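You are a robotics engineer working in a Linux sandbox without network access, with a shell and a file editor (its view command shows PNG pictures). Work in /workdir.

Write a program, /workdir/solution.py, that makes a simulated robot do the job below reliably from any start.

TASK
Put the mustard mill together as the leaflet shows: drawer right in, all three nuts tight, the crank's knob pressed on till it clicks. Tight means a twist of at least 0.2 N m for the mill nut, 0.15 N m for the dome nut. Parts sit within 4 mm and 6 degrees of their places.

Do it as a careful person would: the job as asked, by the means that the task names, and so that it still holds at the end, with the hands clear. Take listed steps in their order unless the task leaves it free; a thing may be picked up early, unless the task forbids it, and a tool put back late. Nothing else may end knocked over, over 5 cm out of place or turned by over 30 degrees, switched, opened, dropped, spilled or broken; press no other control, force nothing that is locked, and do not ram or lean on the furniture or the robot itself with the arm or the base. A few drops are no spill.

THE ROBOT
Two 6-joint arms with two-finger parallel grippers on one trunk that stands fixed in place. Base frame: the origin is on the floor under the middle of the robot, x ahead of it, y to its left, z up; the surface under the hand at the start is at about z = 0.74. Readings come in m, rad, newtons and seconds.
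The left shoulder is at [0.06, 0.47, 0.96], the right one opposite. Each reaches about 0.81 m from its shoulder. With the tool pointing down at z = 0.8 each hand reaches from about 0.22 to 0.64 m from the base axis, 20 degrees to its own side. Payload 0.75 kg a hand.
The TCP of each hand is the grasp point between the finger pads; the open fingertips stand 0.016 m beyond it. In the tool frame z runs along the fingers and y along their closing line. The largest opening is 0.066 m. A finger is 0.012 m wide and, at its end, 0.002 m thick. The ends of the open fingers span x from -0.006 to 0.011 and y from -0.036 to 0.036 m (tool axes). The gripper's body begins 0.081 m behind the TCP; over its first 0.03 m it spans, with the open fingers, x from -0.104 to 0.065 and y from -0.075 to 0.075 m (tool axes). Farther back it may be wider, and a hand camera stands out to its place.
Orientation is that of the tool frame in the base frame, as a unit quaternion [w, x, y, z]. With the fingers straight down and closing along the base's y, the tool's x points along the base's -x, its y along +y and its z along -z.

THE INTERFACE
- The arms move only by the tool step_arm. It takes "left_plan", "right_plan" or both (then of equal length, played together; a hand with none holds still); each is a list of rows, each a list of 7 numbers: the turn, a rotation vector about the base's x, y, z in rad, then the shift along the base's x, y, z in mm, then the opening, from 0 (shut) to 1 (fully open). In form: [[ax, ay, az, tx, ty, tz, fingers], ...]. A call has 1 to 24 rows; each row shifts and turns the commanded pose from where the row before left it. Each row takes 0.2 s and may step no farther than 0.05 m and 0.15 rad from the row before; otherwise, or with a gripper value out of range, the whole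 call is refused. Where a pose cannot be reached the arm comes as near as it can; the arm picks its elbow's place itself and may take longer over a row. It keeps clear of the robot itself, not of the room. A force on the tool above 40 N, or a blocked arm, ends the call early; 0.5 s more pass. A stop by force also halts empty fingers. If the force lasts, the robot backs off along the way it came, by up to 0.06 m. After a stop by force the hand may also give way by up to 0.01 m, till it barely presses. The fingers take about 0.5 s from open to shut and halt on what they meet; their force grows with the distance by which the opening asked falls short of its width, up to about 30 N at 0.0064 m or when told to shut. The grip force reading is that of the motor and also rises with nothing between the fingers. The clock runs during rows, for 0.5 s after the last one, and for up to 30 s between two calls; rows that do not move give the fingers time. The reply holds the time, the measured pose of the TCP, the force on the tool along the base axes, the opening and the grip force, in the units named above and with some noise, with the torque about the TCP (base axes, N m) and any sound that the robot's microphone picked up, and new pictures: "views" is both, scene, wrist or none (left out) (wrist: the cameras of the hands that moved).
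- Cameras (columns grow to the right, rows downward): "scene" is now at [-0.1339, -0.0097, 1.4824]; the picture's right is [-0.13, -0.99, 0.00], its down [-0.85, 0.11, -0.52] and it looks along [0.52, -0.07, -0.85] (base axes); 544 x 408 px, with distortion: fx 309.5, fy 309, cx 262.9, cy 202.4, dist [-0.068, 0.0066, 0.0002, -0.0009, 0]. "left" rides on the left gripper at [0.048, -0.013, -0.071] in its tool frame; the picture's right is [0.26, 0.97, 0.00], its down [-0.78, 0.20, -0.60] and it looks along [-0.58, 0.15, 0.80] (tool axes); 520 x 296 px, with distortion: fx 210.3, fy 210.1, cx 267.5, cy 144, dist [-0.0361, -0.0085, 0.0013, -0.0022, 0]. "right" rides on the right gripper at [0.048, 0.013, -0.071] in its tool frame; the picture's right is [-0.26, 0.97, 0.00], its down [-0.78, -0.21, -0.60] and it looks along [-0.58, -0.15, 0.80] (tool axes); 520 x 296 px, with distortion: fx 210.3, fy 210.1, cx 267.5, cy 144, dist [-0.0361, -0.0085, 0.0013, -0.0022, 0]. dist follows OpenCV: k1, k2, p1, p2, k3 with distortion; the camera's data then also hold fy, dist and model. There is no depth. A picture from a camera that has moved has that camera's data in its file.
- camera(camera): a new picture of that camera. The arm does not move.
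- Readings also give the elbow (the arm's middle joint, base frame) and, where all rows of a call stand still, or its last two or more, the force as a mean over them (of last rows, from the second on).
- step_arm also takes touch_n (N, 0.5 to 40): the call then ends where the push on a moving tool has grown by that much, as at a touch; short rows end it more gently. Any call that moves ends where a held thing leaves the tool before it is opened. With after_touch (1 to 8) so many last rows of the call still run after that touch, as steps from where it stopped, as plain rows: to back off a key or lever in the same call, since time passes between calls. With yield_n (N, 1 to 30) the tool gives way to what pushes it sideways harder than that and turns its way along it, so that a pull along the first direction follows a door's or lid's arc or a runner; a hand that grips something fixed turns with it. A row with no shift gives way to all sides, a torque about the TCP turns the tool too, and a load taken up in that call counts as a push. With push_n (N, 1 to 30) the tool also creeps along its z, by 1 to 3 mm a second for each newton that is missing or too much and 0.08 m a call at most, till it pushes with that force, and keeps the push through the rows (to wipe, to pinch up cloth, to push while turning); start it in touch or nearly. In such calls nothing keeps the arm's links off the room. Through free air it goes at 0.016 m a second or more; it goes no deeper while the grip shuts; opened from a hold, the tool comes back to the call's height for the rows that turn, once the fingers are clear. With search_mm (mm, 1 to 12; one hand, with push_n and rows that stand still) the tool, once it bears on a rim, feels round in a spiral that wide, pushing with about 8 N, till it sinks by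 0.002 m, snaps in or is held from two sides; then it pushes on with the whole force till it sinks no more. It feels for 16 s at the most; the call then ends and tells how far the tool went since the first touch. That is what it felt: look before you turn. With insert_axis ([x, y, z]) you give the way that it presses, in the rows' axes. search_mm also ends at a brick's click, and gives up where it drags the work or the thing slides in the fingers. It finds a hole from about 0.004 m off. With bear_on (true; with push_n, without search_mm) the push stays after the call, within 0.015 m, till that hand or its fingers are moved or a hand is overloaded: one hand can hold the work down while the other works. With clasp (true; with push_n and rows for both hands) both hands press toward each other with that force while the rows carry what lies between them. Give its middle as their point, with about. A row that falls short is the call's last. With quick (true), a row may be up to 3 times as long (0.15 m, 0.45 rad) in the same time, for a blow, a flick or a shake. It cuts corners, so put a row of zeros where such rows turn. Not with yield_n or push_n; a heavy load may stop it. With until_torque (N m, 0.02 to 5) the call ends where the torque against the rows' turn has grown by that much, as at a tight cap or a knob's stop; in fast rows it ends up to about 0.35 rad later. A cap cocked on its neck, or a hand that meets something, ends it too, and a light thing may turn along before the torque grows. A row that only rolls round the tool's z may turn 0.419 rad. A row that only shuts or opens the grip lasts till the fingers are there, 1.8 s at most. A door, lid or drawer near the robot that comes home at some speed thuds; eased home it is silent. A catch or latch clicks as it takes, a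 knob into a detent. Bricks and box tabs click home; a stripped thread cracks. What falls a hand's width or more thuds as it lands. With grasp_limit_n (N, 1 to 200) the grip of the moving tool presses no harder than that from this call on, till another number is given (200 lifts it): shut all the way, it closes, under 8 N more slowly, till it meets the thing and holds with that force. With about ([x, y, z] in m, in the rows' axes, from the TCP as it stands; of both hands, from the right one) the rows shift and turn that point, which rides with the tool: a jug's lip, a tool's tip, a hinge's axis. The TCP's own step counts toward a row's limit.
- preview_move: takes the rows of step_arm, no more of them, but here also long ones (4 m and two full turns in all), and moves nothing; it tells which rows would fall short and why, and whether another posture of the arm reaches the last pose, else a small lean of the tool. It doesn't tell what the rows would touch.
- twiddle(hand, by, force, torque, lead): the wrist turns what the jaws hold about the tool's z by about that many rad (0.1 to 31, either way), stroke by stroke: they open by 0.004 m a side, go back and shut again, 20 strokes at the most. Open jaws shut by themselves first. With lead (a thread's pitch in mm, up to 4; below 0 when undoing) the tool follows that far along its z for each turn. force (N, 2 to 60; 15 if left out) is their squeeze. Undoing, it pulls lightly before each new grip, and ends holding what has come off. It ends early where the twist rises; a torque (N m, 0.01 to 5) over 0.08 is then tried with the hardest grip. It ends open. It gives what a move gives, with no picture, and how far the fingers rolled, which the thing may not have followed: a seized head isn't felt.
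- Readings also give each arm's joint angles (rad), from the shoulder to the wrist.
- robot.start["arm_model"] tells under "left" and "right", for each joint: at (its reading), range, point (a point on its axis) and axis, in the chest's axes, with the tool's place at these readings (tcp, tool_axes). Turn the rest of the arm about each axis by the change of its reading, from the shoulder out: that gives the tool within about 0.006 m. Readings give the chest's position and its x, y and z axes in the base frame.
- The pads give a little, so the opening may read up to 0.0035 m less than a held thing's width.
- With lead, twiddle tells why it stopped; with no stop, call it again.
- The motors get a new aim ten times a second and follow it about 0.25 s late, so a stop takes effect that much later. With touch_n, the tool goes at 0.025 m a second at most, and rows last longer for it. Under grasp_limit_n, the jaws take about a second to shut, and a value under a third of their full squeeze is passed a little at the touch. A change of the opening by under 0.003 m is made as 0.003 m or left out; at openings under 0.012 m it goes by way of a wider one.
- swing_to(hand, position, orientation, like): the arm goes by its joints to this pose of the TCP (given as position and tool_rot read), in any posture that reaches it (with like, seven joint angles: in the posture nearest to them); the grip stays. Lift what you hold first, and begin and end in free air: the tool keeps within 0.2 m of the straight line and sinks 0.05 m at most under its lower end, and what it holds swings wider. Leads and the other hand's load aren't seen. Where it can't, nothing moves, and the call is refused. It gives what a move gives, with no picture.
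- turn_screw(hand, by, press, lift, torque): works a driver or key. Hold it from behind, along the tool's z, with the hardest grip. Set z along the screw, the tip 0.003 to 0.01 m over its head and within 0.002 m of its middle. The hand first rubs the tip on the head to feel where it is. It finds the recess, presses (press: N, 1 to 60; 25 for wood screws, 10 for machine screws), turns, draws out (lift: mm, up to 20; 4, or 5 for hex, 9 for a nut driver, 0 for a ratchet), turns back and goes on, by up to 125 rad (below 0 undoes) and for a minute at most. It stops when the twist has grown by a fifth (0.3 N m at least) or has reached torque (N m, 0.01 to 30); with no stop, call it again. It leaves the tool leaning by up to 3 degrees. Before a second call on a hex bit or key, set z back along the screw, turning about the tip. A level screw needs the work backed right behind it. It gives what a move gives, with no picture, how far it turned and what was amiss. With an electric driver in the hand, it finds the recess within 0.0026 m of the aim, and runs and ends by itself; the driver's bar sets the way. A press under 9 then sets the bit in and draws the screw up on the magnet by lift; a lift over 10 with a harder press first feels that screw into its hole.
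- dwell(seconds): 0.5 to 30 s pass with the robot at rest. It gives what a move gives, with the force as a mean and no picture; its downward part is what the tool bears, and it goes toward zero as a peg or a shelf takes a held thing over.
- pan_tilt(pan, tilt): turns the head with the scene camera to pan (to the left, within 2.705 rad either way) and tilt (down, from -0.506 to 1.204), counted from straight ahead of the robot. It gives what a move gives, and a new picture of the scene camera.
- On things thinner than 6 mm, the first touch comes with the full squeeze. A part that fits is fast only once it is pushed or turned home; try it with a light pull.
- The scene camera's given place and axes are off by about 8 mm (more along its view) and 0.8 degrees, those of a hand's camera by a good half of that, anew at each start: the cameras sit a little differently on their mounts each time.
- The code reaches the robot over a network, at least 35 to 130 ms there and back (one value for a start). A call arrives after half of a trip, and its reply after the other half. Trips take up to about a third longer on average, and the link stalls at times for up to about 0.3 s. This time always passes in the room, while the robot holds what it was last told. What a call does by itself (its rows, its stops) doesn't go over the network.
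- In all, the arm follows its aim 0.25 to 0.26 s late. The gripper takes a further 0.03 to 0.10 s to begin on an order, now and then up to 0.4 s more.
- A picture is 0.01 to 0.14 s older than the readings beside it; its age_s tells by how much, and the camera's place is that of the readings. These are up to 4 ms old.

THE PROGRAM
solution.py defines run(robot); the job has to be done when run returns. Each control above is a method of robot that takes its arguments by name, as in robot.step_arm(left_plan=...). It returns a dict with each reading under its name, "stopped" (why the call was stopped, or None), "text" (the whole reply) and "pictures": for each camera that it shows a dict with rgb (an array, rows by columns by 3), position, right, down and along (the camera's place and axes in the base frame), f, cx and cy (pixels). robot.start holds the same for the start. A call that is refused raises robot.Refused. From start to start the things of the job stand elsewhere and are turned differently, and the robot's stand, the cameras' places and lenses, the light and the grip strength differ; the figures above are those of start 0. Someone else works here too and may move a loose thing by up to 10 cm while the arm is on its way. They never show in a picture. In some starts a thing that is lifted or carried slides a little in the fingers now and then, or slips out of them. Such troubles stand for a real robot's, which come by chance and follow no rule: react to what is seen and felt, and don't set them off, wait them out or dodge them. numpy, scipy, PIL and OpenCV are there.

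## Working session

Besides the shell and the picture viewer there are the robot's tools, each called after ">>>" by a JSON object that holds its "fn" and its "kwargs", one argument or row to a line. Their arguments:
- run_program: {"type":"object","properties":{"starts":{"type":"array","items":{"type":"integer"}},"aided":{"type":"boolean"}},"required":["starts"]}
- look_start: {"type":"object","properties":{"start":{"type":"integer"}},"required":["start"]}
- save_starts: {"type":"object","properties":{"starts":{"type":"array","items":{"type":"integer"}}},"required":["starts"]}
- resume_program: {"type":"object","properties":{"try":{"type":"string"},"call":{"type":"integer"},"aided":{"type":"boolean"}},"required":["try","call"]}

Start 0 reads:
clock: 0.0
left_position: [0.3199, 0.1518, 1.0512]
left_tool_rot: [-0.007, 0.001, 1.0, 0.009]
left_force: [0.3, 0.4, 0.4]
left_ft_torque: [-0.04, 0.02, 0.0]
left_gripper_width: 0.066
left_gripper_force: 0.2
left_joint angles: [0.885, 0.192, 0.0, 1.353, 0.0, 1.62, 0.883]
left_elbow: [0.133, 0.38, 1.2429]
right_position: [0.3758, -0.1808, 0.9825]
right_tool_rot: [-0.007, -0.003, 1.0, -0.007]
right_force: [-0.3, -0.8, -0.2]
right_ft_torque: [0.02, -0.05, 0.0]
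right_gripper_width: 0.066
right_gripper_force: 0.0
right_joint angles: [0.742, 0.267, 0.0, 1.475, 0.0, 1.419, 0.737]
right_elbow: [0.161, -0.3779, 1.2341]
chest position: [-0.0, 0.0002, 0.96]
chest axes: [[1.0, 0.0, 0.0], [0.0, 1.0, 0.0], [0.0, 0.0, 1.0]]
head pan, tilt: [-0.133, 1.021]
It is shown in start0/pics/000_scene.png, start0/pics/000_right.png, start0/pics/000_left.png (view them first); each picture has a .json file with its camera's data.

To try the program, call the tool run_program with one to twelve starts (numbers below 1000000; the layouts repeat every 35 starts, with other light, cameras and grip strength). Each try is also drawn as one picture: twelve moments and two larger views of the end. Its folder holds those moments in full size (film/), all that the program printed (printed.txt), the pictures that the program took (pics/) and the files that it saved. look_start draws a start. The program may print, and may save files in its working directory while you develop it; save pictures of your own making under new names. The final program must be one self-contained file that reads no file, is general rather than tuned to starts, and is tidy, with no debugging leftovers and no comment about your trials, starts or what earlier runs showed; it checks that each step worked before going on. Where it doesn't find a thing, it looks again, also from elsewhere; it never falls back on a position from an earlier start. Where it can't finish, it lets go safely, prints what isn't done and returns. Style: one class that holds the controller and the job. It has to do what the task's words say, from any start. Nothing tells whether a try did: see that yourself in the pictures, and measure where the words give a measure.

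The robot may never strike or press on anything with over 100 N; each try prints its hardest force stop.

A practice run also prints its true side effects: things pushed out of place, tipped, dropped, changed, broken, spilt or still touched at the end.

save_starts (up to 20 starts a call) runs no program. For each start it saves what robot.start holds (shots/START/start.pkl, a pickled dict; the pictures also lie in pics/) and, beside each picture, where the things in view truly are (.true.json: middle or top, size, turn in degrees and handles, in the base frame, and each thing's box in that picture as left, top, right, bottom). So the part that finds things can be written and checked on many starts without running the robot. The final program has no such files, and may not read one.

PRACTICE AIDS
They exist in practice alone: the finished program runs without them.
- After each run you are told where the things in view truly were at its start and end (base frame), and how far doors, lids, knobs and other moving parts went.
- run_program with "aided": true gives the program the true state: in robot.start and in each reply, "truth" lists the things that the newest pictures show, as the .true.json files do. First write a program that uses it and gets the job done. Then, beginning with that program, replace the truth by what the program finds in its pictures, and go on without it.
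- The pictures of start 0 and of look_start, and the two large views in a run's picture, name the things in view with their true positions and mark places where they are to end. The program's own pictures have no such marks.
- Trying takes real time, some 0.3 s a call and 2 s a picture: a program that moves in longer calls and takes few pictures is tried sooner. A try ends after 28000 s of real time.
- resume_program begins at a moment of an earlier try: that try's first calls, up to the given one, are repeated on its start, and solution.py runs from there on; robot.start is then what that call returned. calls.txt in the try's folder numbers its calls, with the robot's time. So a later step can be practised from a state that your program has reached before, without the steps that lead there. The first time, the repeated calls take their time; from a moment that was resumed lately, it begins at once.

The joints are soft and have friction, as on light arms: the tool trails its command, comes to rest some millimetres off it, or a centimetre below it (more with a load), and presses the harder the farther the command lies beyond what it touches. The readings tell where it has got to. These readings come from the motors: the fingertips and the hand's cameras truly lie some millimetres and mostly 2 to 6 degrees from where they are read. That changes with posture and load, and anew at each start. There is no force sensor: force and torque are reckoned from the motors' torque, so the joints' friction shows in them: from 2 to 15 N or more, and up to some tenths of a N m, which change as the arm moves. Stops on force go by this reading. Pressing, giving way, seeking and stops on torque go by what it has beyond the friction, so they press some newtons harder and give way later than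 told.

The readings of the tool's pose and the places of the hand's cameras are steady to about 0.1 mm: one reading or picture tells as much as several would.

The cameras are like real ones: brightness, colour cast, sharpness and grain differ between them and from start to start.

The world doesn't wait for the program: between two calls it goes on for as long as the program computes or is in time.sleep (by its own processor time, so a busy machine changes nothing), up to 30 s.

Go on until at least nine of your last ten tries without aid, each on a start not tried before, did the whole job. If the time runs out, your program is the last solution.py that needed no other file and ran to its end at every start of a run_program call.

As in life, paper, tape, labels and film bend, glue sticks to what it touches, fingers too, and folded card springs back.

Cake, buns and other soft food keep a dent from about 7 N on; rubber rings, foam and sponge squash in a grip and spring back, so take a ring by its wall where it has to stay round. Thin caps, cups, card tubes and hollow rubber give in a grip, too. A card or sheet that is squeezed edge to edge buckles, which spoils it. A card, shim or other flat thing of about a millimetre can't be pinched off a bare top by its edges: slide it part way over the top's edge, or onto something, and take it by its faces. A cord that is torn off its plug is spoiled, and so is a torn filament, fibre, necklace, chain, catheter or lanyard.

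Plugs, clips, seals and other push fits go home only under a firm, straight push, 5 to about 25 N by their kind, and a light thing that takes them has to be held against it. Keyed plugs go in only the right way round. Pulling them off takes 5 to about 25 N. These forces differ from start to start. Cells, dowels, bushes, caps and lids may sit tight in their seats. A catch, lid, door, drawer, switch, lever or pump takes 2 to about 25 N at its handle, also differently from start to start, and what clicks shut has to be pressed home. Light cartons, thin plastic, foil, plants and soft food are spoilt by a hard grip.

```bash
cd /workdir; ls -laR . | head -50; cat start0/pics/*.json; nproc; free -g; python3 -c "import numpy, scipy, cv2, PIL; print(numpy.__version__, scipy.__version__, cv2.__version__, PIL.__version__)"; pip list 2>/dev/null
```

```text
.:
total 16
drwxr-xr-x  4 agent agent 4096 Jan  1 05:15 .
drwxr-xr-x 22 root  root  4096 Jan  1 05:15 ..
drwxr-xr-x  2 agent agent 4096 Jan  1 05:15 pics
drwxr-xr-x  3 agent agent 4096 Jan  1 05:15 start0

./pics:
total 8
drwxr-xr-x 2 agent agent 4096 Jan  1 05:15 .
drwxr-xr-x 4 agent agent 4096 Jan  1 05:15 ..

./start0:
total 12
drwxr-xr-x 3 agent agent 4096 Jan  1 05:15 .
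drwxr-xr-x 4 agent agent 4096 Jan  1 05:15 ..
drwxr-xr-x 2 agent agent 4096 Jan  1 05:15 pics

./start0/pics:
total 752
drwxr-xr-x 2 agent agent   4096 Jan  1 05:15 .
drwxr-xr-x 3 agent agent   4096 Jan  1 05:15 ..
-rw-r--r-- 1 agent agent    277 Jan  1  1970 000_left.json
-rw-r--r-- 1 agent agent 219260 Jan  1  1970 000_left.png
-rw-r--r-- 1 agent agent    279 Jan  1  1970 000_right.json
-rw-r--r-- 1 agent agent 242391 Jan  1  1970 000_right.png
-rw-r--r-- 1 agent agent    278 Jan  1  1970 000_scene.json
-rw-r--r-- 1 agent agent 280321 Jan  1  1970 000_scene.png
{"position": [0.2731, 0.1378, 1.1239], "right": [-0.2546, 0.9669, 0.0206], "down": [0.7843, 0.194, 0.5892], "along": [0.5657, 0.1662, -0.8077], "f": 210.3, "cx": 267.5, "cy": 144.0, "fy": 210.1, "dist": [-0.0361, -0.0085, 0.0013, -0.0022, 0], "model": "radial", "age_s": 0.094}{"position": [0.3289, -0.1671, 1.0541], "right": [0.25, 0.9681, -0.0182], "down": [0.7854, -0.1918, 0.5886], "along": [0.5663, -0.1615, -0.8082], "f": 210.3, "cx": 267.5, "cy": 144.0, "fy": 210.1, "dist": [-0.0361, -0.0085, 0.0013, -0.0022, 0], "model": "radial", "age_s": 0.106}{"position": [-0.1339, -0.0097, 1.4824], "right": [-0.1315, -0.9913, 0.0], "down": [-0.8453, 0.1122, -0.5224], "along": [0.5178, -0.0687, -0.8527], "f": 309.5, "cx": 262.9, "cy": 202.4, "fy": 309.0, "dist": [-0.068, 0.0066, 0.0002, -0.0009, 0], "model": "radial", "age_s": 0.11}2
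               total        used        free      shared  buff/cache   available
Mem:               3           0           3           0           0           3
Swap:              0           0           0
2.3.5 1.16.1 4.12.0 12.3.0
```

View /workdir/start0/pics/000_scene.png

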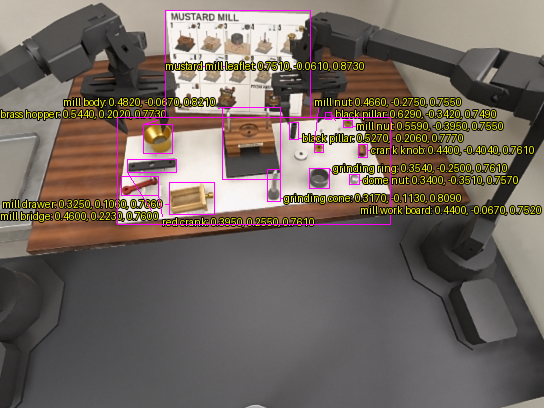

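View /workdir/start0/pics/000_right.png

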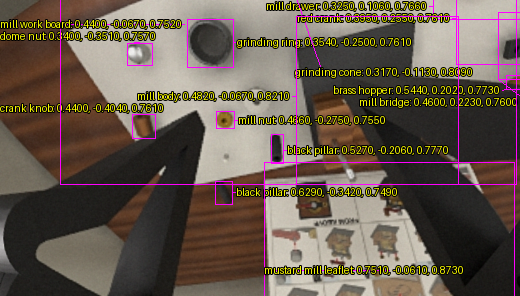

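View /workdir/start0/pics/000_left.png

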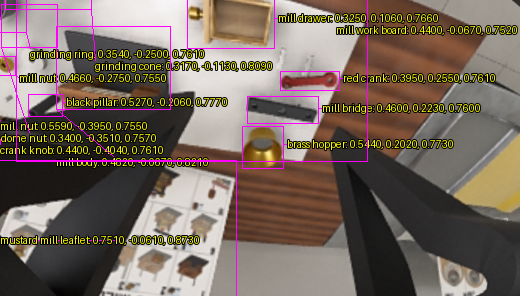

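>>> {"fn": "save_starts", "kwargs": {
  "starts": [0,1,2,3,4,5,6,7,8,9,10,11,12,13,14,15,16,17,18,19]
}}

```text
shots/0: start.pkl, pics/000_scene.true.json, pics/000_right.true.json, pics/000_left.true.json
shots/1: start.pkl, pics/000_scene.true.json, pics/000_right.true.json, pics/000_left.true.json
shots/2: start.pkl, pics/000_scene.true.json, pics/000_right.true.json, pics/000_left.true.json
shots/3: start.pkl, pics/000_scene.true.json, pics/000_right.true.json, pics/000_left.true.json
shots/4: start.pkl, pics/000_scene.true.json, pics/000_right.true.json, pics/000_left.true.json
shots/5: start.pkl, pics/000_scene.true.json, pics/000_right.true.json, pics/000_left.true.json
shots/6: start.pkl, pics/000_scene.true.json, pics/000_right.true.json, pics/000_left.true.json
shots/7: start.pkl, pics/000_scene.true.json, pics/000_right.true.json, pics/000_left.true.json
shots/8: start.pkl, pics/000_scene.true.json, pics/000_right.true.json, pics/000_left.true.json
shots/9: start.pkl, pics/000_scene.true.json, pics/000_right.true.json, pics/000_left.true.json
shots/10: start.pkl, pics/000_scene.true.json, pics/000_right.true.json, pics/000_left.true.json
shots/11: start.pkl, pics/000_scene.true.json, pics/000_right.true.json, pics/000_left.true.json
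shots/12: start.pkl, pics/000_scene.true.json, pics/000_right.true.json, pics/000_left.true.json
shots/13: start.pkl, pics/000_scene.true.json, pics/000_right.true.json, pics/000_left.true.json
shots/14: start.pkl, pics/000_scene.true.json, pics/000_right.true.json, pics/000_left.true.json
shots/15: start.pkl, pics/000_scene.true.json, pics/000_right.true.json, pics/000_left.true.json
shots/16: start.pkl, pics/000_scene.true.json, pics/000_right.true.json, pics/000_left.true.json
shots/17: start.pkl, pics/000_scene.true.json, pics/000_right.true.json, pics/000_left.true.json
shots/18: start.pkl, pics/000_scene.true.json, pics/000_right.true.json, pics/000_left.true.json
shots/19: start.pkl, pics/000_scene.true.json, pics/000_right.true.json, pics/000_left.true.json
```

>>> {"fn": "look_start", "kwargs": {
  "start": 1
}}

```text
clock: 0.0
left_position: [0.3123, 0.1672, 1.07]
left_tool_rot: [-0.006, 0.002, 1.0, 0.008]
left_force: [0.9, 0.2, 0.3]
left_ft_torque: [0.03, -0.01, -0.01]
left_gripper_width: 0.066
left_gripper_force: 0.1
left_joint angles: [0.876, 0.133, 0.0, 1.37, 0.0, 1.658, 0.873]
left_elbow: [0.123, 0.3941, 1.2492]
right_position: [0.3295, -0.1254, 1.0295]
right_tool_rot: [-0.007, -0.003, 1.0, -0.008]
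right_force: [-1.2, 1.0, -0.4]
right_ft_torque: [-0.01, 0.01, 0.01]
right_gripper_width: 0.066
right_gripper_force: 0.0
right_joint angles: [0.906, 0.286, 0.0, 1.29, 0.002, 1.588, 0.901]
right_elbow: [0.1479, -0.3578, 1.231]
chest position: [-0.0, -0.0002, 0.96]
chest axes: [[1.0, 0.0, 0.0], [0.0, 1.0, 0.0], [0.0, 0.0, 1.0]]
head pan, tilt: [-0.012, 0.785]
pictures: runs/002_start1/pics/000_scene.png, runs/002_start1/pics/000_right.png, runs/002_start1/pics/000_left.png
```

```bash
cd /workdir; ls shots/0 shots/0/pics; python3 -c "
import json
for o in json.load(open('shots/0/pics/000_scene.true.json')): print(o)
" ; cat shots/0/pics/000_scene.true.json | head -c 600; python3 -c "
import pickle
s=pickle.load(open('shots/0/start.pkl','rb'))
for k,v in s.items():
    if k!='pictures': print(k, v)
    else:
        for kk,vv in v.items(): print(kk, {a:(b if a!='rgb' else b.shape) for a,b in vv.items()})
"
```

```text
shots/0:
pics
start.pkl

shots/0/pics:
000_left.json
000_left.png
000_left.true.json
000_right.json
000_right.png
000_right.true.json
000_scene.json
000_scene.png
000_scene.true.json
time_s
things
{"time_s": 0.0, "things": [{"name": "mill drawer", "centre": [0.325, 0.106, 0.766], "size": [0.07, 0.116, 0.036], "yaw": 4.0, "tilt": 0, "foot_top_z": [0.748, 0.784], "box": [169, 182, 214, 214]}, {"name": "grinding ring", "centre": [0.354, -0.25, 0.761], "size": [0.054, 0.054, 0.026], "yaw": 8.0, "tilt": 0, "foot_top_z": [0.748, 0.774], "box": [309, 168, 329, 188]}, {"name": "grinding cone", "centre": [0.317, -0.113, 0.809], "size": [0.035, 0.035, 0.123], "yaw": -1.0, "tilt": 0, "foot_top_z": [0.748, 0.871], "box": [267, 169, 280, 201]}, {"name": "brass hopper", "centre": [0.544, 0.202, 0.773stopped None
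text clock: 0.0
left_position: [0.3199, 0.1518, 1.0512]
left_tool_rot: [-0.007, 0.001, 1.0, 0.009]
left_force: [0.3, 0.4, 0.4]
left_ft_torque: [-0.04, 0.02, 0.0]
left_gripper_width: 0.066
left_gripper_force: 0.2
left_joint angles: [0.885, 0.192, 0.0, 1.353, 0.0, 1.62, 0.883]
left_elbow: [0.133, 0.38, 1.2429]
right_position: [0.3758, -0.1808, 0.9825]
right_tool_rot: [-0.007, -0.003, 1.0, -0.007]
right_force: [-0.3, -0.8, -0.2]
right_ft_torque: [0.02, -0.05, 0.0]
right_gripper_width: 0.066
right_gripper_force: 0.0
right_joint angles: [0.742, 0.267, 0.0, 1.475, 0.0, 1.419, 0.737]
right_elbow: [0.161, -0.3779, 1.2341]
chest position: [-0.0, 0.0002, 0.96]
chest axes: [[1.0, 0.0, 0.0], [0.0, 1.0, 0.0], [0.0, 0.0, 1.0]]
head pan, tilt: [-0.133, 1.021]
clock 0.0
left_position [0.3199, 0.1518, 1.0512]
left_tool_rot [-0.007, 0.001, 1.0, 0.009]
left_force [0.3, 0.4, 0.4]
left_ft_torque [-0.04, 0.02, 0.0]
left_gripper_width 0.066
left_gripper_force 0.2
left_joint angles [0.885, 0.192, 0.0, 1.353, 0.0, 1.62, 0.883]
left_elbow [0.133, 0.38, 1.2429]
right_position [0.3758, -0.1808, 0.9825]
right_tool_rot [-0.007, -0.003, 1.0, -0.007]
right_force [-0.3, -0.8, -0.2]
right_ft_torque [0.02, -0.05, 0.0]
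right_gripper_width 0.066
right_gripper_force 0.0
right_joint angles [0.742, 0.267, 0.0, 1.475, 0.0, 1.419, 0.737]
right_elbow [0.161, -0.3779, 1.2341]
chest position [-0.0, 0.0002, 0.96]
chest axes [[1.0, 0.0, 0.0], [0.0, 1.0, 0.0], [0.0, 0.0, 1.0]]
head pan, tilt [-0.133, 1.021]
scene {'position': array([-0.1339, -0.0097,  1.4824]), 'right': array([-0.1315, -0.9913,  0.    ]), 'down': array([-0.8453,  0.1122, -0.5224]), 'along': array([ 0.5178, -0.0687, -0.8527]), 'f': 309.5, 'cx': 262.9, 'cy': 202.4, 'fy': 309.0, 'dist': array([-0.068 ,  0.0066,  0.0002, -0.0009,  0.    ]), 'model': 'radial', 'age_s': 0.11, 'rgb': (408, 544, 3)}
right {'position': array([ 0.3289, -0.1671,  1.0541]), 'right': array([ 0.25  ,  0.9681, -0.0182]), 'down': array([ 0.7854, -0.1918,  0.5886]), 'along': array([ 0.5663, -0.1615, -0.8082]), 'f': 210.3, 'cx': 267.5, 'cy': 144.0, 'fy': 210.1, 'dist': array([-0.0361, -0.0085,  0.0013, -0.0022,  0.    ]), 'model': 'radial', 'age_s': 0.106, 'rgb': (296, 520, 3)}
left {'position': array([0.2731, 0.1378, 1.1239]), 'right': array([-0.2546,  0.9669,  0.0206]), 'down': array([0.7843, 0.194 , 0.5892]), 'along': array([ 0.5657,  0.1662, -0.8077]), 'f': 210.3, 'cx': 267.5, 'cy': 144.0, 'fy': 210.1, 'dist': array([-0.0361, -0.0085,  0.0013, -0.0022,  0.    ]), 'model': 'radial', 'age_s': 0.094, 'rgb': (296, 520, 3)}
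arm_model {'left': {'at': [0.88575, 0.19199, 0.0, 1.3535, 0.0, 1.61967, 0.88226], 'range': [[-3.05433, 3.05433], [-1.81514, 1.22173], [0.0, 0.0], [0.03491, 3.10669], [-3.05433, 3.05433], [-1.8326, 2.19911], [-3.05433, 3.05433]], 'point': [[0.06, 0.47, -0.048], [0.06, 0.47, 0.0], [0.06, 0.47, 0.0], [0.1332, 0.3804, 0.2831], [0.2597, 0.2256, 0.2882], [0.323, 0.1482, 0.2907], [0.3214, 0.1501, 0.186]], 'axis': [[0.0, 0.0, -1.0], [0.7744, 0.6327, 0.0], [0.0, 0.0, 0.0], [0.7744, 0.6327, 0.0], [-0.6325, 0.7741, -0.0253], [0.7744, 0.6327, -0.0001], [0.015, -0.0182, 0.9997]], 'slides': [False, False, False, False, False, False, False], 'tcp': [0.32, 0.1518, 0.091], 'tool_axes': [[-0.9999, 0.0025, 0.0142], [0.0028, 0.9998, 0.0182], [-0.0142, 0.0182, -0.9997]]}, 'right': {'at': [0.74194, 0.26791, 0.0, 1.47515, -0.00017, 1.41965, 0.7367], 'range': [[-3.05433, 3.05433], [-1.81514, 1.22173], [0.0, 0.0], [0.03491, 3.10669], [-3.05433, 3.05433], [-1.8326, 2.19911], [-3.05433, 3.05433]], 'point': [[0.06, -0.47, -0.0481], [0.06, -0.47, 0.0], [0.06, -0.47, 0.0], [0.1609, -0.3775, 0.2735], [0.3061, -0.2444, 0.2393], [0.3787, -0.1778, 0.2222], [0.3771, -0.1793, 0.1174]], 'axis': [[0.0, 0.0, 1.0], [-0.6757, 0.7371, 0.0], [0.0, 0.0, 0.0], [-0.6757, 0.7371, 0.0], [0.7263, 0.6657, -0.1713], [-0.6758, 0.7371, -0.0002], [-0.0153, -0.0143, -0.9998]], 'slides': [False, False, False, False, False, False, False], 'tcp': [0.3758, -0.1807, 0.0225], 'tool_axes': [[-0.9999, -0.0045, 0.0146], [-0.0047, 0.9999, -0.0143], [-0.0145, -0.0143, -0.9998]]}}
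```

View /workdir/runs/002_start1/pics/000_scene.png

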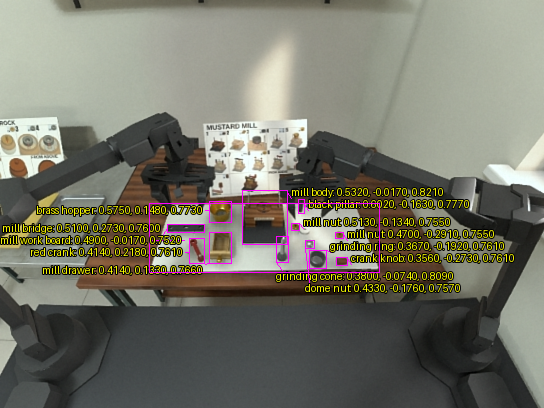

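```bash
cd /workdir; python3 -c "
import json
for s in [0,1,2]:
  print(s)
  for o in json.load(open(f'shots/{s}/pics/000_scene.true.json'))['things']: print(o)
"
python3 -c "
import cv2, numpy as np
ims=[]
for s in range(20):
    im=cv2.imread(f'shots/{s}/pics/000_scene.png'); ims.append(cv2.resize(im,(544,408)))
rows=[np.hstack(ims[i*3:i*3+3]) for i in range(3)]
cv2.imwrite('pics/m1.png',np.vstack(rows))
im=cv2.imread('shots/0/pics/000_scene.png')[0:240,100:420]
cv2.imwrite('pics/m0.png',cv2.resize(im,None,fx=4,fy=4,interpolation=cv2.INTER_CUBIC))
"
```

```text
0
{'name': 'mill drawer', 'centre': [0.325, 0.106, 0.766], 'size': [0.07, 0.116, 0.036], 'yaw': 4.0, 'tilt': 0, 'foot_top_z': [0.748, 0.784], 'box': [169, 182, 214, 214]}
{'name': 'grinding ring', 'centre': [0.354, -0.25, 0.761], 'size': [0.054, 0.054, 0.026], 'yaw': 8.0, 'tilt': 0, 'foot_top_z': [0.748, 0.774], 'box': [309, 168, 329, 188]}
{'name': 'grinding cone', 'centre': [0.317, -0.113, 0.809], 'size': [0.035, 0.035, 0.123], 'yaw': -1.0, 'tilt': 0, 'foot_top_z': [0.748, 0.871], 'box': [267, 169, 280, 201]}
{'name': 'brass hopper', 'centre': [0.544, 0.202, 0.773], 'size': [0.083, 0.083, 0.05], 'yaw': 117.0, 'tilt': 0, 'foot_top_z': [0.748, 0.798], 'box': [143, 124, 172, 153]}
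{'name': 'black pillar', 'centre': [0.527, -0.206, 0.777], 'size': [0.018, 0.018, 0.058], 'yaw': -92.0, 'tilt': 0, 'foot_top_z': [0.748, 0.806], 'box': [289, 122, 298, 139]}
{'name': 'black pillar', 'centre': [0.629, -0.342, 0.749], 'size': [0.018, 0.018, 0.058], 'yaw': -90.0, 'tilt': 90, 'foot_top_z': [0.736, 0.761], 'box': [325, 112, 331, 119]}
{'name': 'mill bridge', 'centre': [0.46, 0.223, 0.76], 'size': [0.136, 0.026, 0.01], 'yaw': -90.0, 'tilt': 0, 'foot_top_z': [0.755, 0.765], 'box': [127, 159, 176, 172]}
{'name': 'red crank', 'centre': [0.395, 0.255, 0.761], 'size': [0.101, 0.028, 0.026], 'yaw': -73.0, 'tilt': 0, 'foot_top_z': [0.748, 0.774], 'box': [121, 176, 158, 195]}
{'name': 'mill nut', 'centre': [0.466, -0.275, 0.755], 'size': [0.026, 0.026, 0.014], 'yaw': -166.0, 'tilt': 0, 'foot_top_z': [0.748, 0.762], 'box': [314, 144, 323, 152]}
{'name': 'mill nut', 'centre': [0.559, -0.395, 0.755], 'size': [0.026, 0.026, 0.014], 'yaw': -13.0, 'tilt': 0, 'foot_top_z': [0.748, 0.762], 'box': [343, 120, 352, 127]}
{'name': 'dome nut', 'centre': [0.34, -0.351, 0.757], 'size': [0.026, 0.026, 0.019], 'yaw': -31.0, 'tilt': 0, 'foot_top_z': [0.748, 0.767], 'box': [349, 174, 359, 184]}
{'name': 'crank knob', 'centre': [0.44, -0.404, 0.761], 'size': [0.026, 0.026, 0.034], 'yaw': 72.0, 'tilt': 90, 'foot_top_z': [0.748, 0.774], 'box': [358, 144, 367, 157]}
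{'name': 'mill body', 'centre': [0.482, -0.067, 0.821], 'size': [0.156, 0.18, 0.146], 'yaw': -90.0, 'tilt': 0, 'foot_top_z': [0.748, 0.894], 'box': [222, 107, 280, 179]}
{'name': 'mill work board', 'centre': [0.44, -0.067, 0.752], 'size': [0.76, 0.31, 0.024], 'yaw': -90.0, 'tilt': 0, 'foot_top_z': [0.74, 0.764], 'box': [117, 117, 390, 224]}
{'name': 'mustard mill leaflet', 'centre': [0.751, -0.061, 0.873], 'size': [0.42, 0.193, 0.265], 'yaw': -100.0, 'tilt': 0, 'foot_top_z': [0.74, 1.005], 'box': [165, 10, 310, 117]}
1
{'name': 'mill drawer', 'centre': [0.414, 0.133, 0.766], 'size': [0.07, 0.116, 0.036], 'yaw': -90.0, 'tilt': 0, 'foot_top_z': [0.748, 0.784], 'box': [209, 232, 231, 263]}
{'name': 'grinding ring', 'centre': [0.367, -0.192, 0.761], 'size': [0.054, 0.054, 0.026], 'yaw': -166.0, 'tilt': 0, 'foot_top_z': [0.748, 0.774], 'box': [309, 250, 326, 268]}
{'name': 'grinding cone', 'centre': [0.38, -0.074, 0.809], 'size': [0.035, 0.035, 0.123], 'yaw': 6.0, 'tilt': 0, 'foot_top_z': [0.748, 0.871], 'box': [276, 236, 288, 262]}
{'name': 'brass hopper', 'centre': [0.575, 0.148, 0.773], 'size': [0.083, 0.083, 0.05], 'yaw': -90.0, 'tilt': 0, 'foot_top_z': [0.748, 0.798], 'box': [209, 201, 231, 222]}
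{'name': 'black pillar', 'centre': [0.602, -0.163, 0.777], 'size': [0.018, 0.018, 0.058], 'yaw': -96.0, 'tilt': 0, 'foot_top_z': [0.748, 0.806], 'box': [298, 199, 304, 213]}
{'name': 'black pillar', 'centre': [0.633, -0.122, 0.777], 'size': [0.018, 0.018, 0.058], 'yaw': -2.0, 'tilt': 0, 'foot_top_z': [0.748, 0.806]}
{'name': 'mill bridge', 'centre': [0.51, 0.273, 0.76], 'size': [0.136, 0.026, 0.01], 'yaw': -90.0, 'tilt': 0, 'foot_top_z': [0.755, 0.765], 'box': [167, 224, 204, 232]}
{'name': 'red crank', 'centre': [0.414, 0.218, 0.761], 'size': [0.101, 0.028, 0.026], 'yaw': -152.0, 'tilt': 0, 'foot_top_z': [0.748, 0.774], 'box': [189, 238, 204, 263]}
{'name': 'mill nut', 'centre': [0.513, -0.134, 0.755], 'size': [0.026, 0.026, 0.014], 'yaw': -134.0, 'tilt': 0, 'foot_top_z': [0.748, 0.762], 'box': [291, 223, 299, 230]}
{'name': 'mill nut', 'centre': [0.47, -0.291, 0.755], 'size': [0.026, 0.026, 0.014], 'yaw': -19.0, 'tilt': 0, 'foot_top_z': [0.748, 0.762], 'box': [335, 232, 343, 238]}
{'name': 'dome nut', 'centre': [0.433, -0.176, 0.757], 'size': [0.026, 0.026, 0.019], 'yaw': 30.0, 'tilt': 0, 'foot_top_z': [0.748, 0.767], 'box': [305, 240, 314, 248]}
{'name': 'crank knob', 'centre': [0.356, -0.273, 0.761], 'size': [0.026, 0.026, 0.034], 'yaw': 0.0, 'tilt': 90, 'foot_top_z': [0.747, 0.775], 'box': [336, 257, 347, 265]}
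{'name': 'mill work board', 'centre': [0.49, -0.017, 0.752], 'size': [0.76, 0.31, 0.024], 'yaw': -90.0, 'tilt': 0, 'foot_top_z': [0.74, 0.764], 'box': [149, 203, 379, 272]}
{'name': 'mill body', 'centre': [0.532, -0.017, 0.821], 'size': [0.156, 0.18, 0.146], 'yaw': -90.0, 'tilt': 0, 'foot_top_z': [0.748, 0.894], 'box': [242, 190, 287, 244]}
2
{'name': 'mill drawer', 'centre': [0.333, 0.064, 0.766], 'size': [0.07, 0.116, 0.036], 'yaw': -17.0, 'tilt': 0, 'foot_top_z': [0.748, 0.784], 'box': [158, 224, 206, 254]}
{'name': 'grinding ring', 'centre': [0.32, -0.259, 0.761], 'size': [0.054, 0.054, 0.026], 'yaw': -144.0, 'tilt': 0, 'foot_top_z': [0.748, 0.774], 'box': [292, 206, 312, 227]}
{'name': 'grinding cone', 'centre': [0.582, -0.463, 0.809], 'size': [0.035, 0.035, 0.123], 'yaw': 24.0, 'tilt': 0, 'foot_top_z': [0.748, 0.871], 'box': [327, 114, 340, 146]}
{'name': 'brass hopper', 'centre': [0.539, 0.059, 0.773], 'size': [0.083, 0.083, 0.05], 'yaw': 174.0, 'tilt': 0, 'foot_top_z': [0.748, 0.798], 'box': [161, 163, 188, 192]}
{'name': 'black pillar', 'centre': [0.563, -0.4, 0.777], 'size': [0.018, 0.018, 0.058], 'yaw': -3.0, 'tilt': 0, 'foot_top_z': [0.748, 0.806], 'box': [314, 136, 322, 153]}
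{'name': 'black pillar', 'centre': [0.689, -0.361, 0.769], 'size': [0.018, 0.018, 0.058], 'yaw': 140.0, 'tilt': 0, 'foot_top_z': [0.74, 0.798], 'box': [290, 116, 297, 133]}
{'name': 'mill bridge', 'centre': [0.46, 0.173, 0.76], 'size': [0.136, 0.026, 0.01], 'yaw': -90.0, 'tilt': 0, 'foot_top_z': [0.755, 0.765], 'box': [115, 202, 165, 221]}
{'name': 'red crank', 'centre': [0.329, 0.183, 0.766], 'size': [0.101, 0.028, 0.026], 'yaw': 13.0, 'tilt': 6, 'foot_top_z': [0.747, 0.784], 'box': [129, 235, 148, 270]}
{'name': 'mill nut', 'centre': [0.486, -0.314, 0.755], 'size': [0.026, 0.026, 0.014], 'yaw': 44.0, 'tilt': 0, 'foot_top_z': [0.748, 0.762], 'box': [296, 167, 305, 175]}
{'name': 'mill nut', 'centre': [0.468, -0.458, 0.755], 'size': [0.026, 0.026, 0.014], 'yaw': 171.0, 'tilt': 0, 'foot_top_z': [0.748, 0.762], 'box': [341, 163, 350, 171]}
{'name': 'dome nut', 'centre': [0.409, -0.344, 0.757], 'size': [0.026, 0.026, 0.019], 'yaw': -18.0, 'tilt': 0, 'foot_top_z': [0.748, 0.767], 'box': [314, 182, 323, 192]}
{'name': 'crank knob', 'centre': [0.349, -0.401, 0.761], 'size': [0.026, 0.026, 0.034], 'yaw': 75.0, 'tilt': 90, 'foot_top_z': [0.748, 0.774], 'box': [340, 191, 350, 204]}
{'name': 'mill work board', 'centre': [0.44, -0.117, 0.752], 'size': [0.76, 0.31, 0.024], 'yaw': -90.0, 'tilt': 0, 'foot_top_z': [0.74, 0.764], 'box': [108, 141, 383, 278]}
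{'name': 'mill body', 'centre': [0.482, -0.117, 0.821], 'size': [0.156, 0.18, 0.146], 'yaw': -90.0, 'tilt': 0, 'foot_top_z': [0.748, 0.894], 'box': [208, 140, 272, 215]}
```

View /workdir/pics/m0.png

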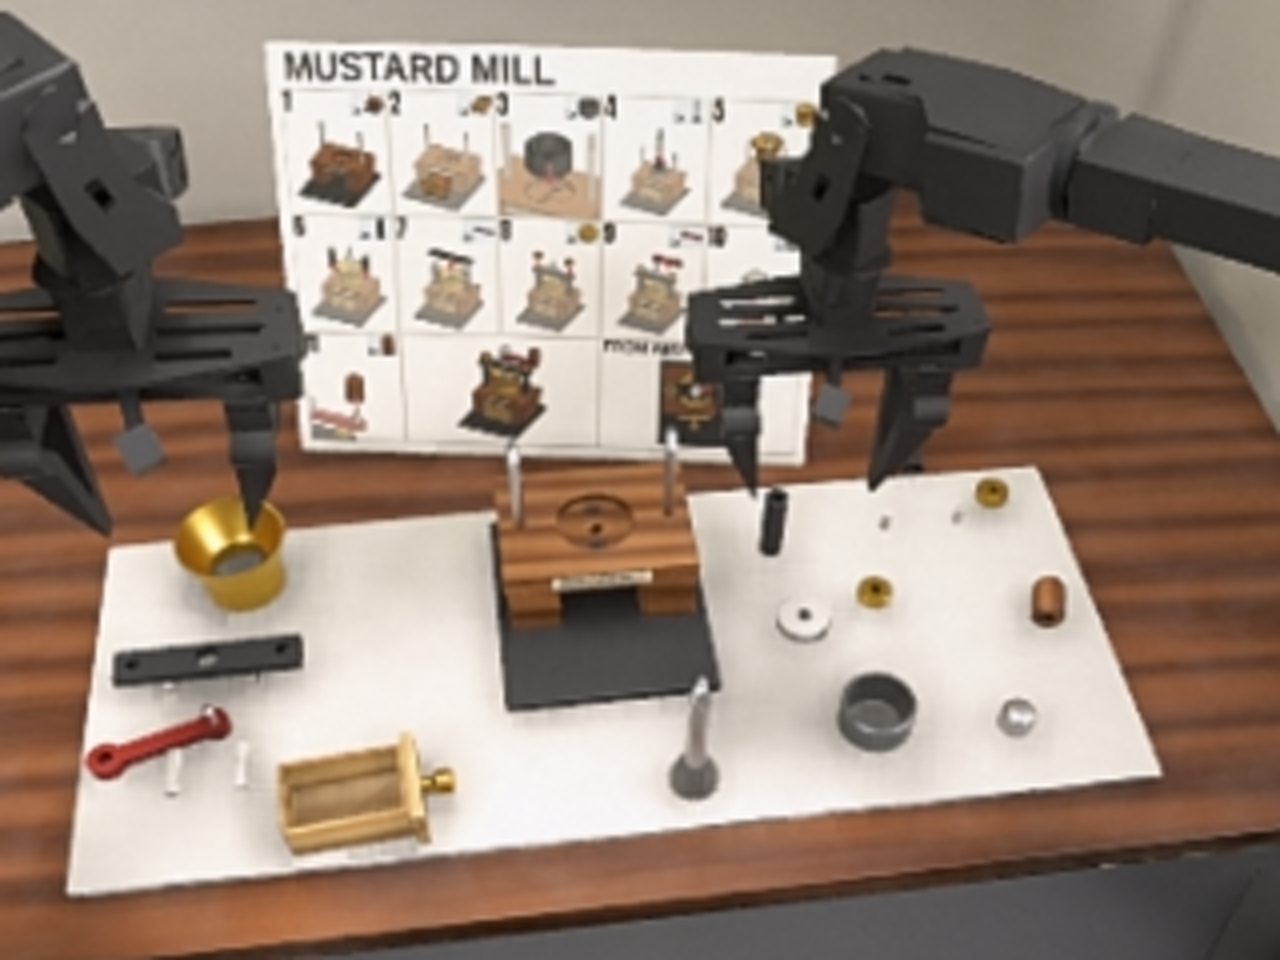

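View /workdir/pics/m1.png

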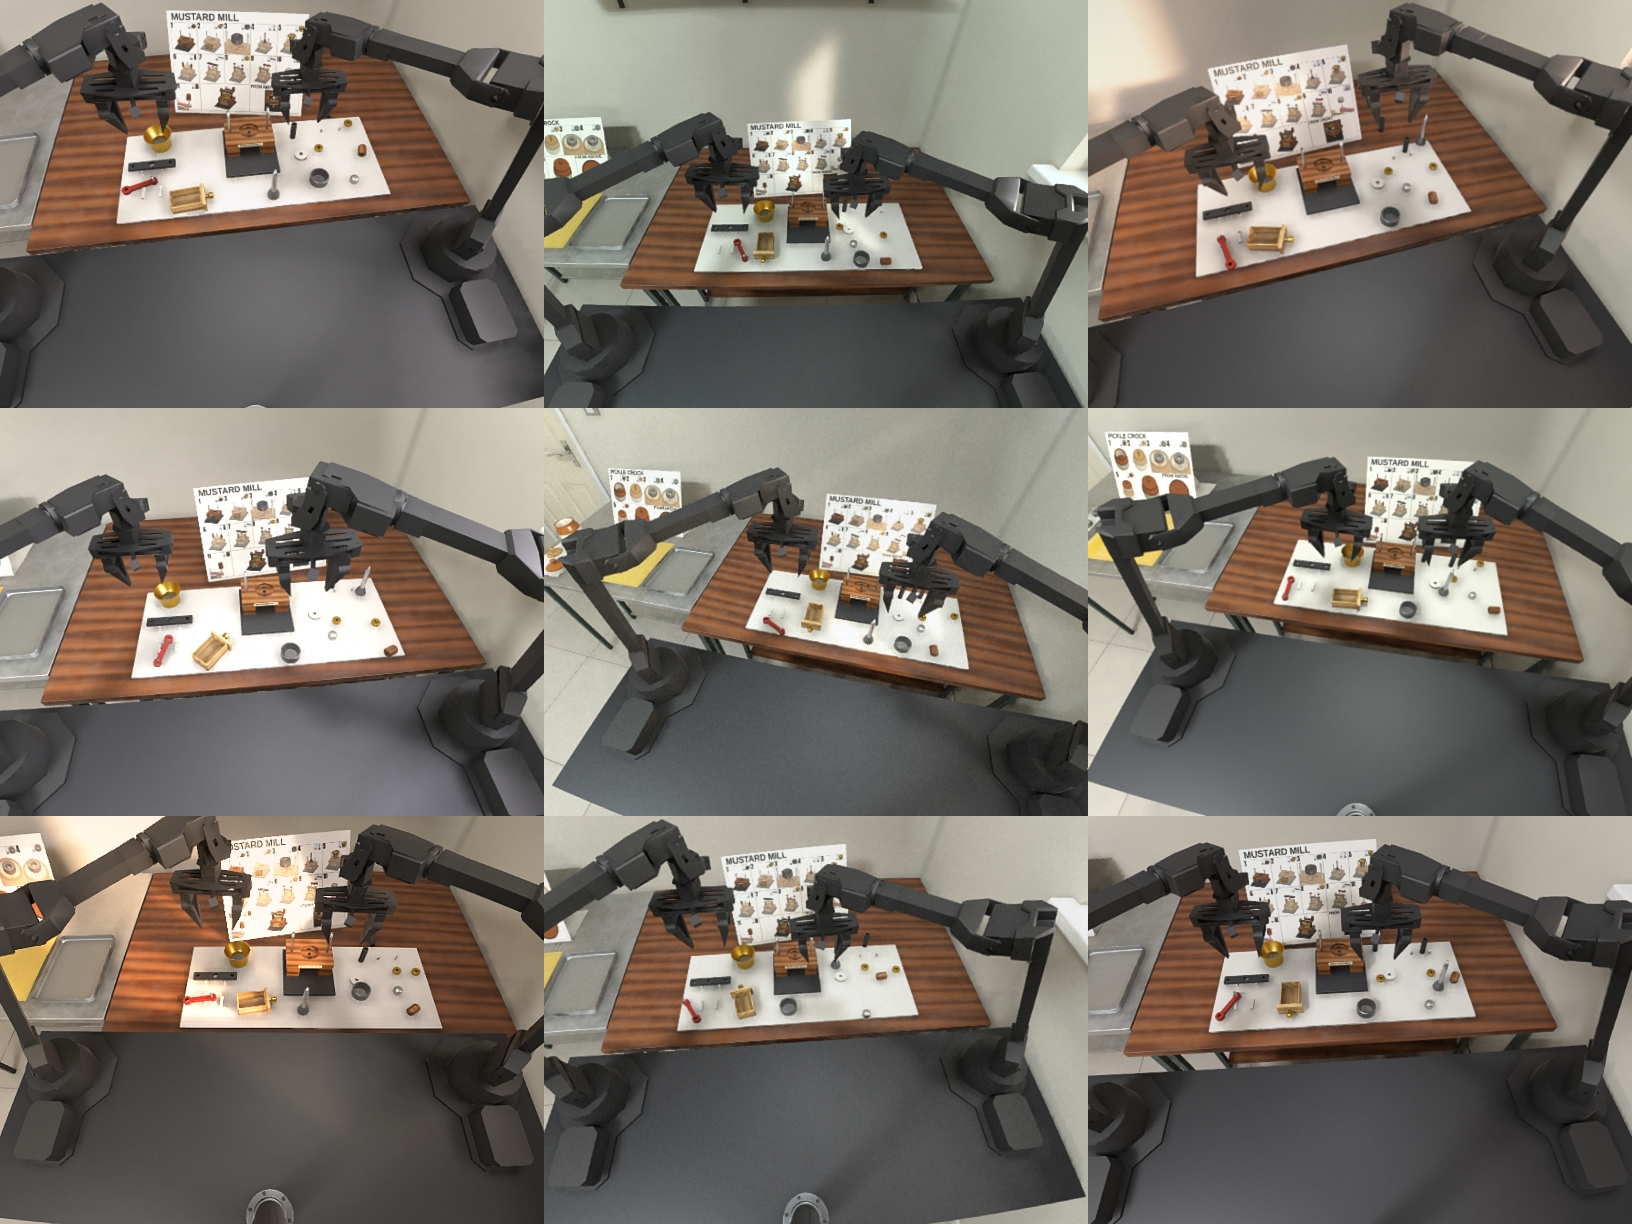

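>>> {"fn": "save_starts", "kwargs": {
  "starts": [20,21,22,23,24,25,26,27,28,29,30,31,32,33,34,35,36,37]
}}

```text
shots/20: start.pkl, pics/000_scene.true.json, pics/000_right.true.json, pics/000_left.true.json
shots/21: start.pkl, pics/000_scene.true.json, pics/000_right.true.json, pics/000_left.true.json
shots/22: start.pkl, pics/000_scene.true.json, pics/000_right.true.json, pics/000_left.true.json
shots/23: start.pkl, pics/000_scene.true.json, pics/000_right.true.json, pics/000_left.true.json
shots/24: start.pkl, pics/000_scene.true.json, pics/000_right.true.json, pics/000_left.true.json
shots/25: start.pkl, pics/000_scene.true.json, pics/000_right.true.json, pics/000_left.true.json
shots/26: start.pkl, pics/000_scene.true.json, pics/000_right.true.json, pics/000_left.true.json
shots/27: start.pkl, pics/000_scene.true.json, pics/000_right.true.json, pics/000_left.true.json
shots/28: start.pkl, pics/000_scene.true.json, pics/000_right.true.json, pics/000_left.true.json
shots/29: start.pkl, pics/000_scene.true.json, pics/000_right.true.json, pics/000_left.true.json
shots/30: start.pkl, pics/000_scene.true.json, pics/000_right.true.json, pics/000_left.true.json
shots/31: start.pkl, pics/000_scene.true.json, pics/000_right.true.json, pics/000_left.true.json
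shots/32: start.pkl, pics/000_scene.true.json, pics/000_right.true.json, pics/000_left.true.json
shots/33: start.pkl, pics/000_scene.true.json, pics/000_right.true.json, pics/000_left.true.json
shots/34: start.pkl, pics/000_scene.true.json, pics/000_right.true.json, pics/000_left.true.json
shots/35: start.pkl, pics/000_scene.true.json, pics/000_right.true.json, pics/000_left.true.json
shots/36: start.pkl, pics/000_scene.true.json, pics/000_right.true.json, pics/000_left.true.json
shots/37: start.pkl, pics/000_scene.true.json, pics/000_right.true.json, pics/000_left.true.json
```

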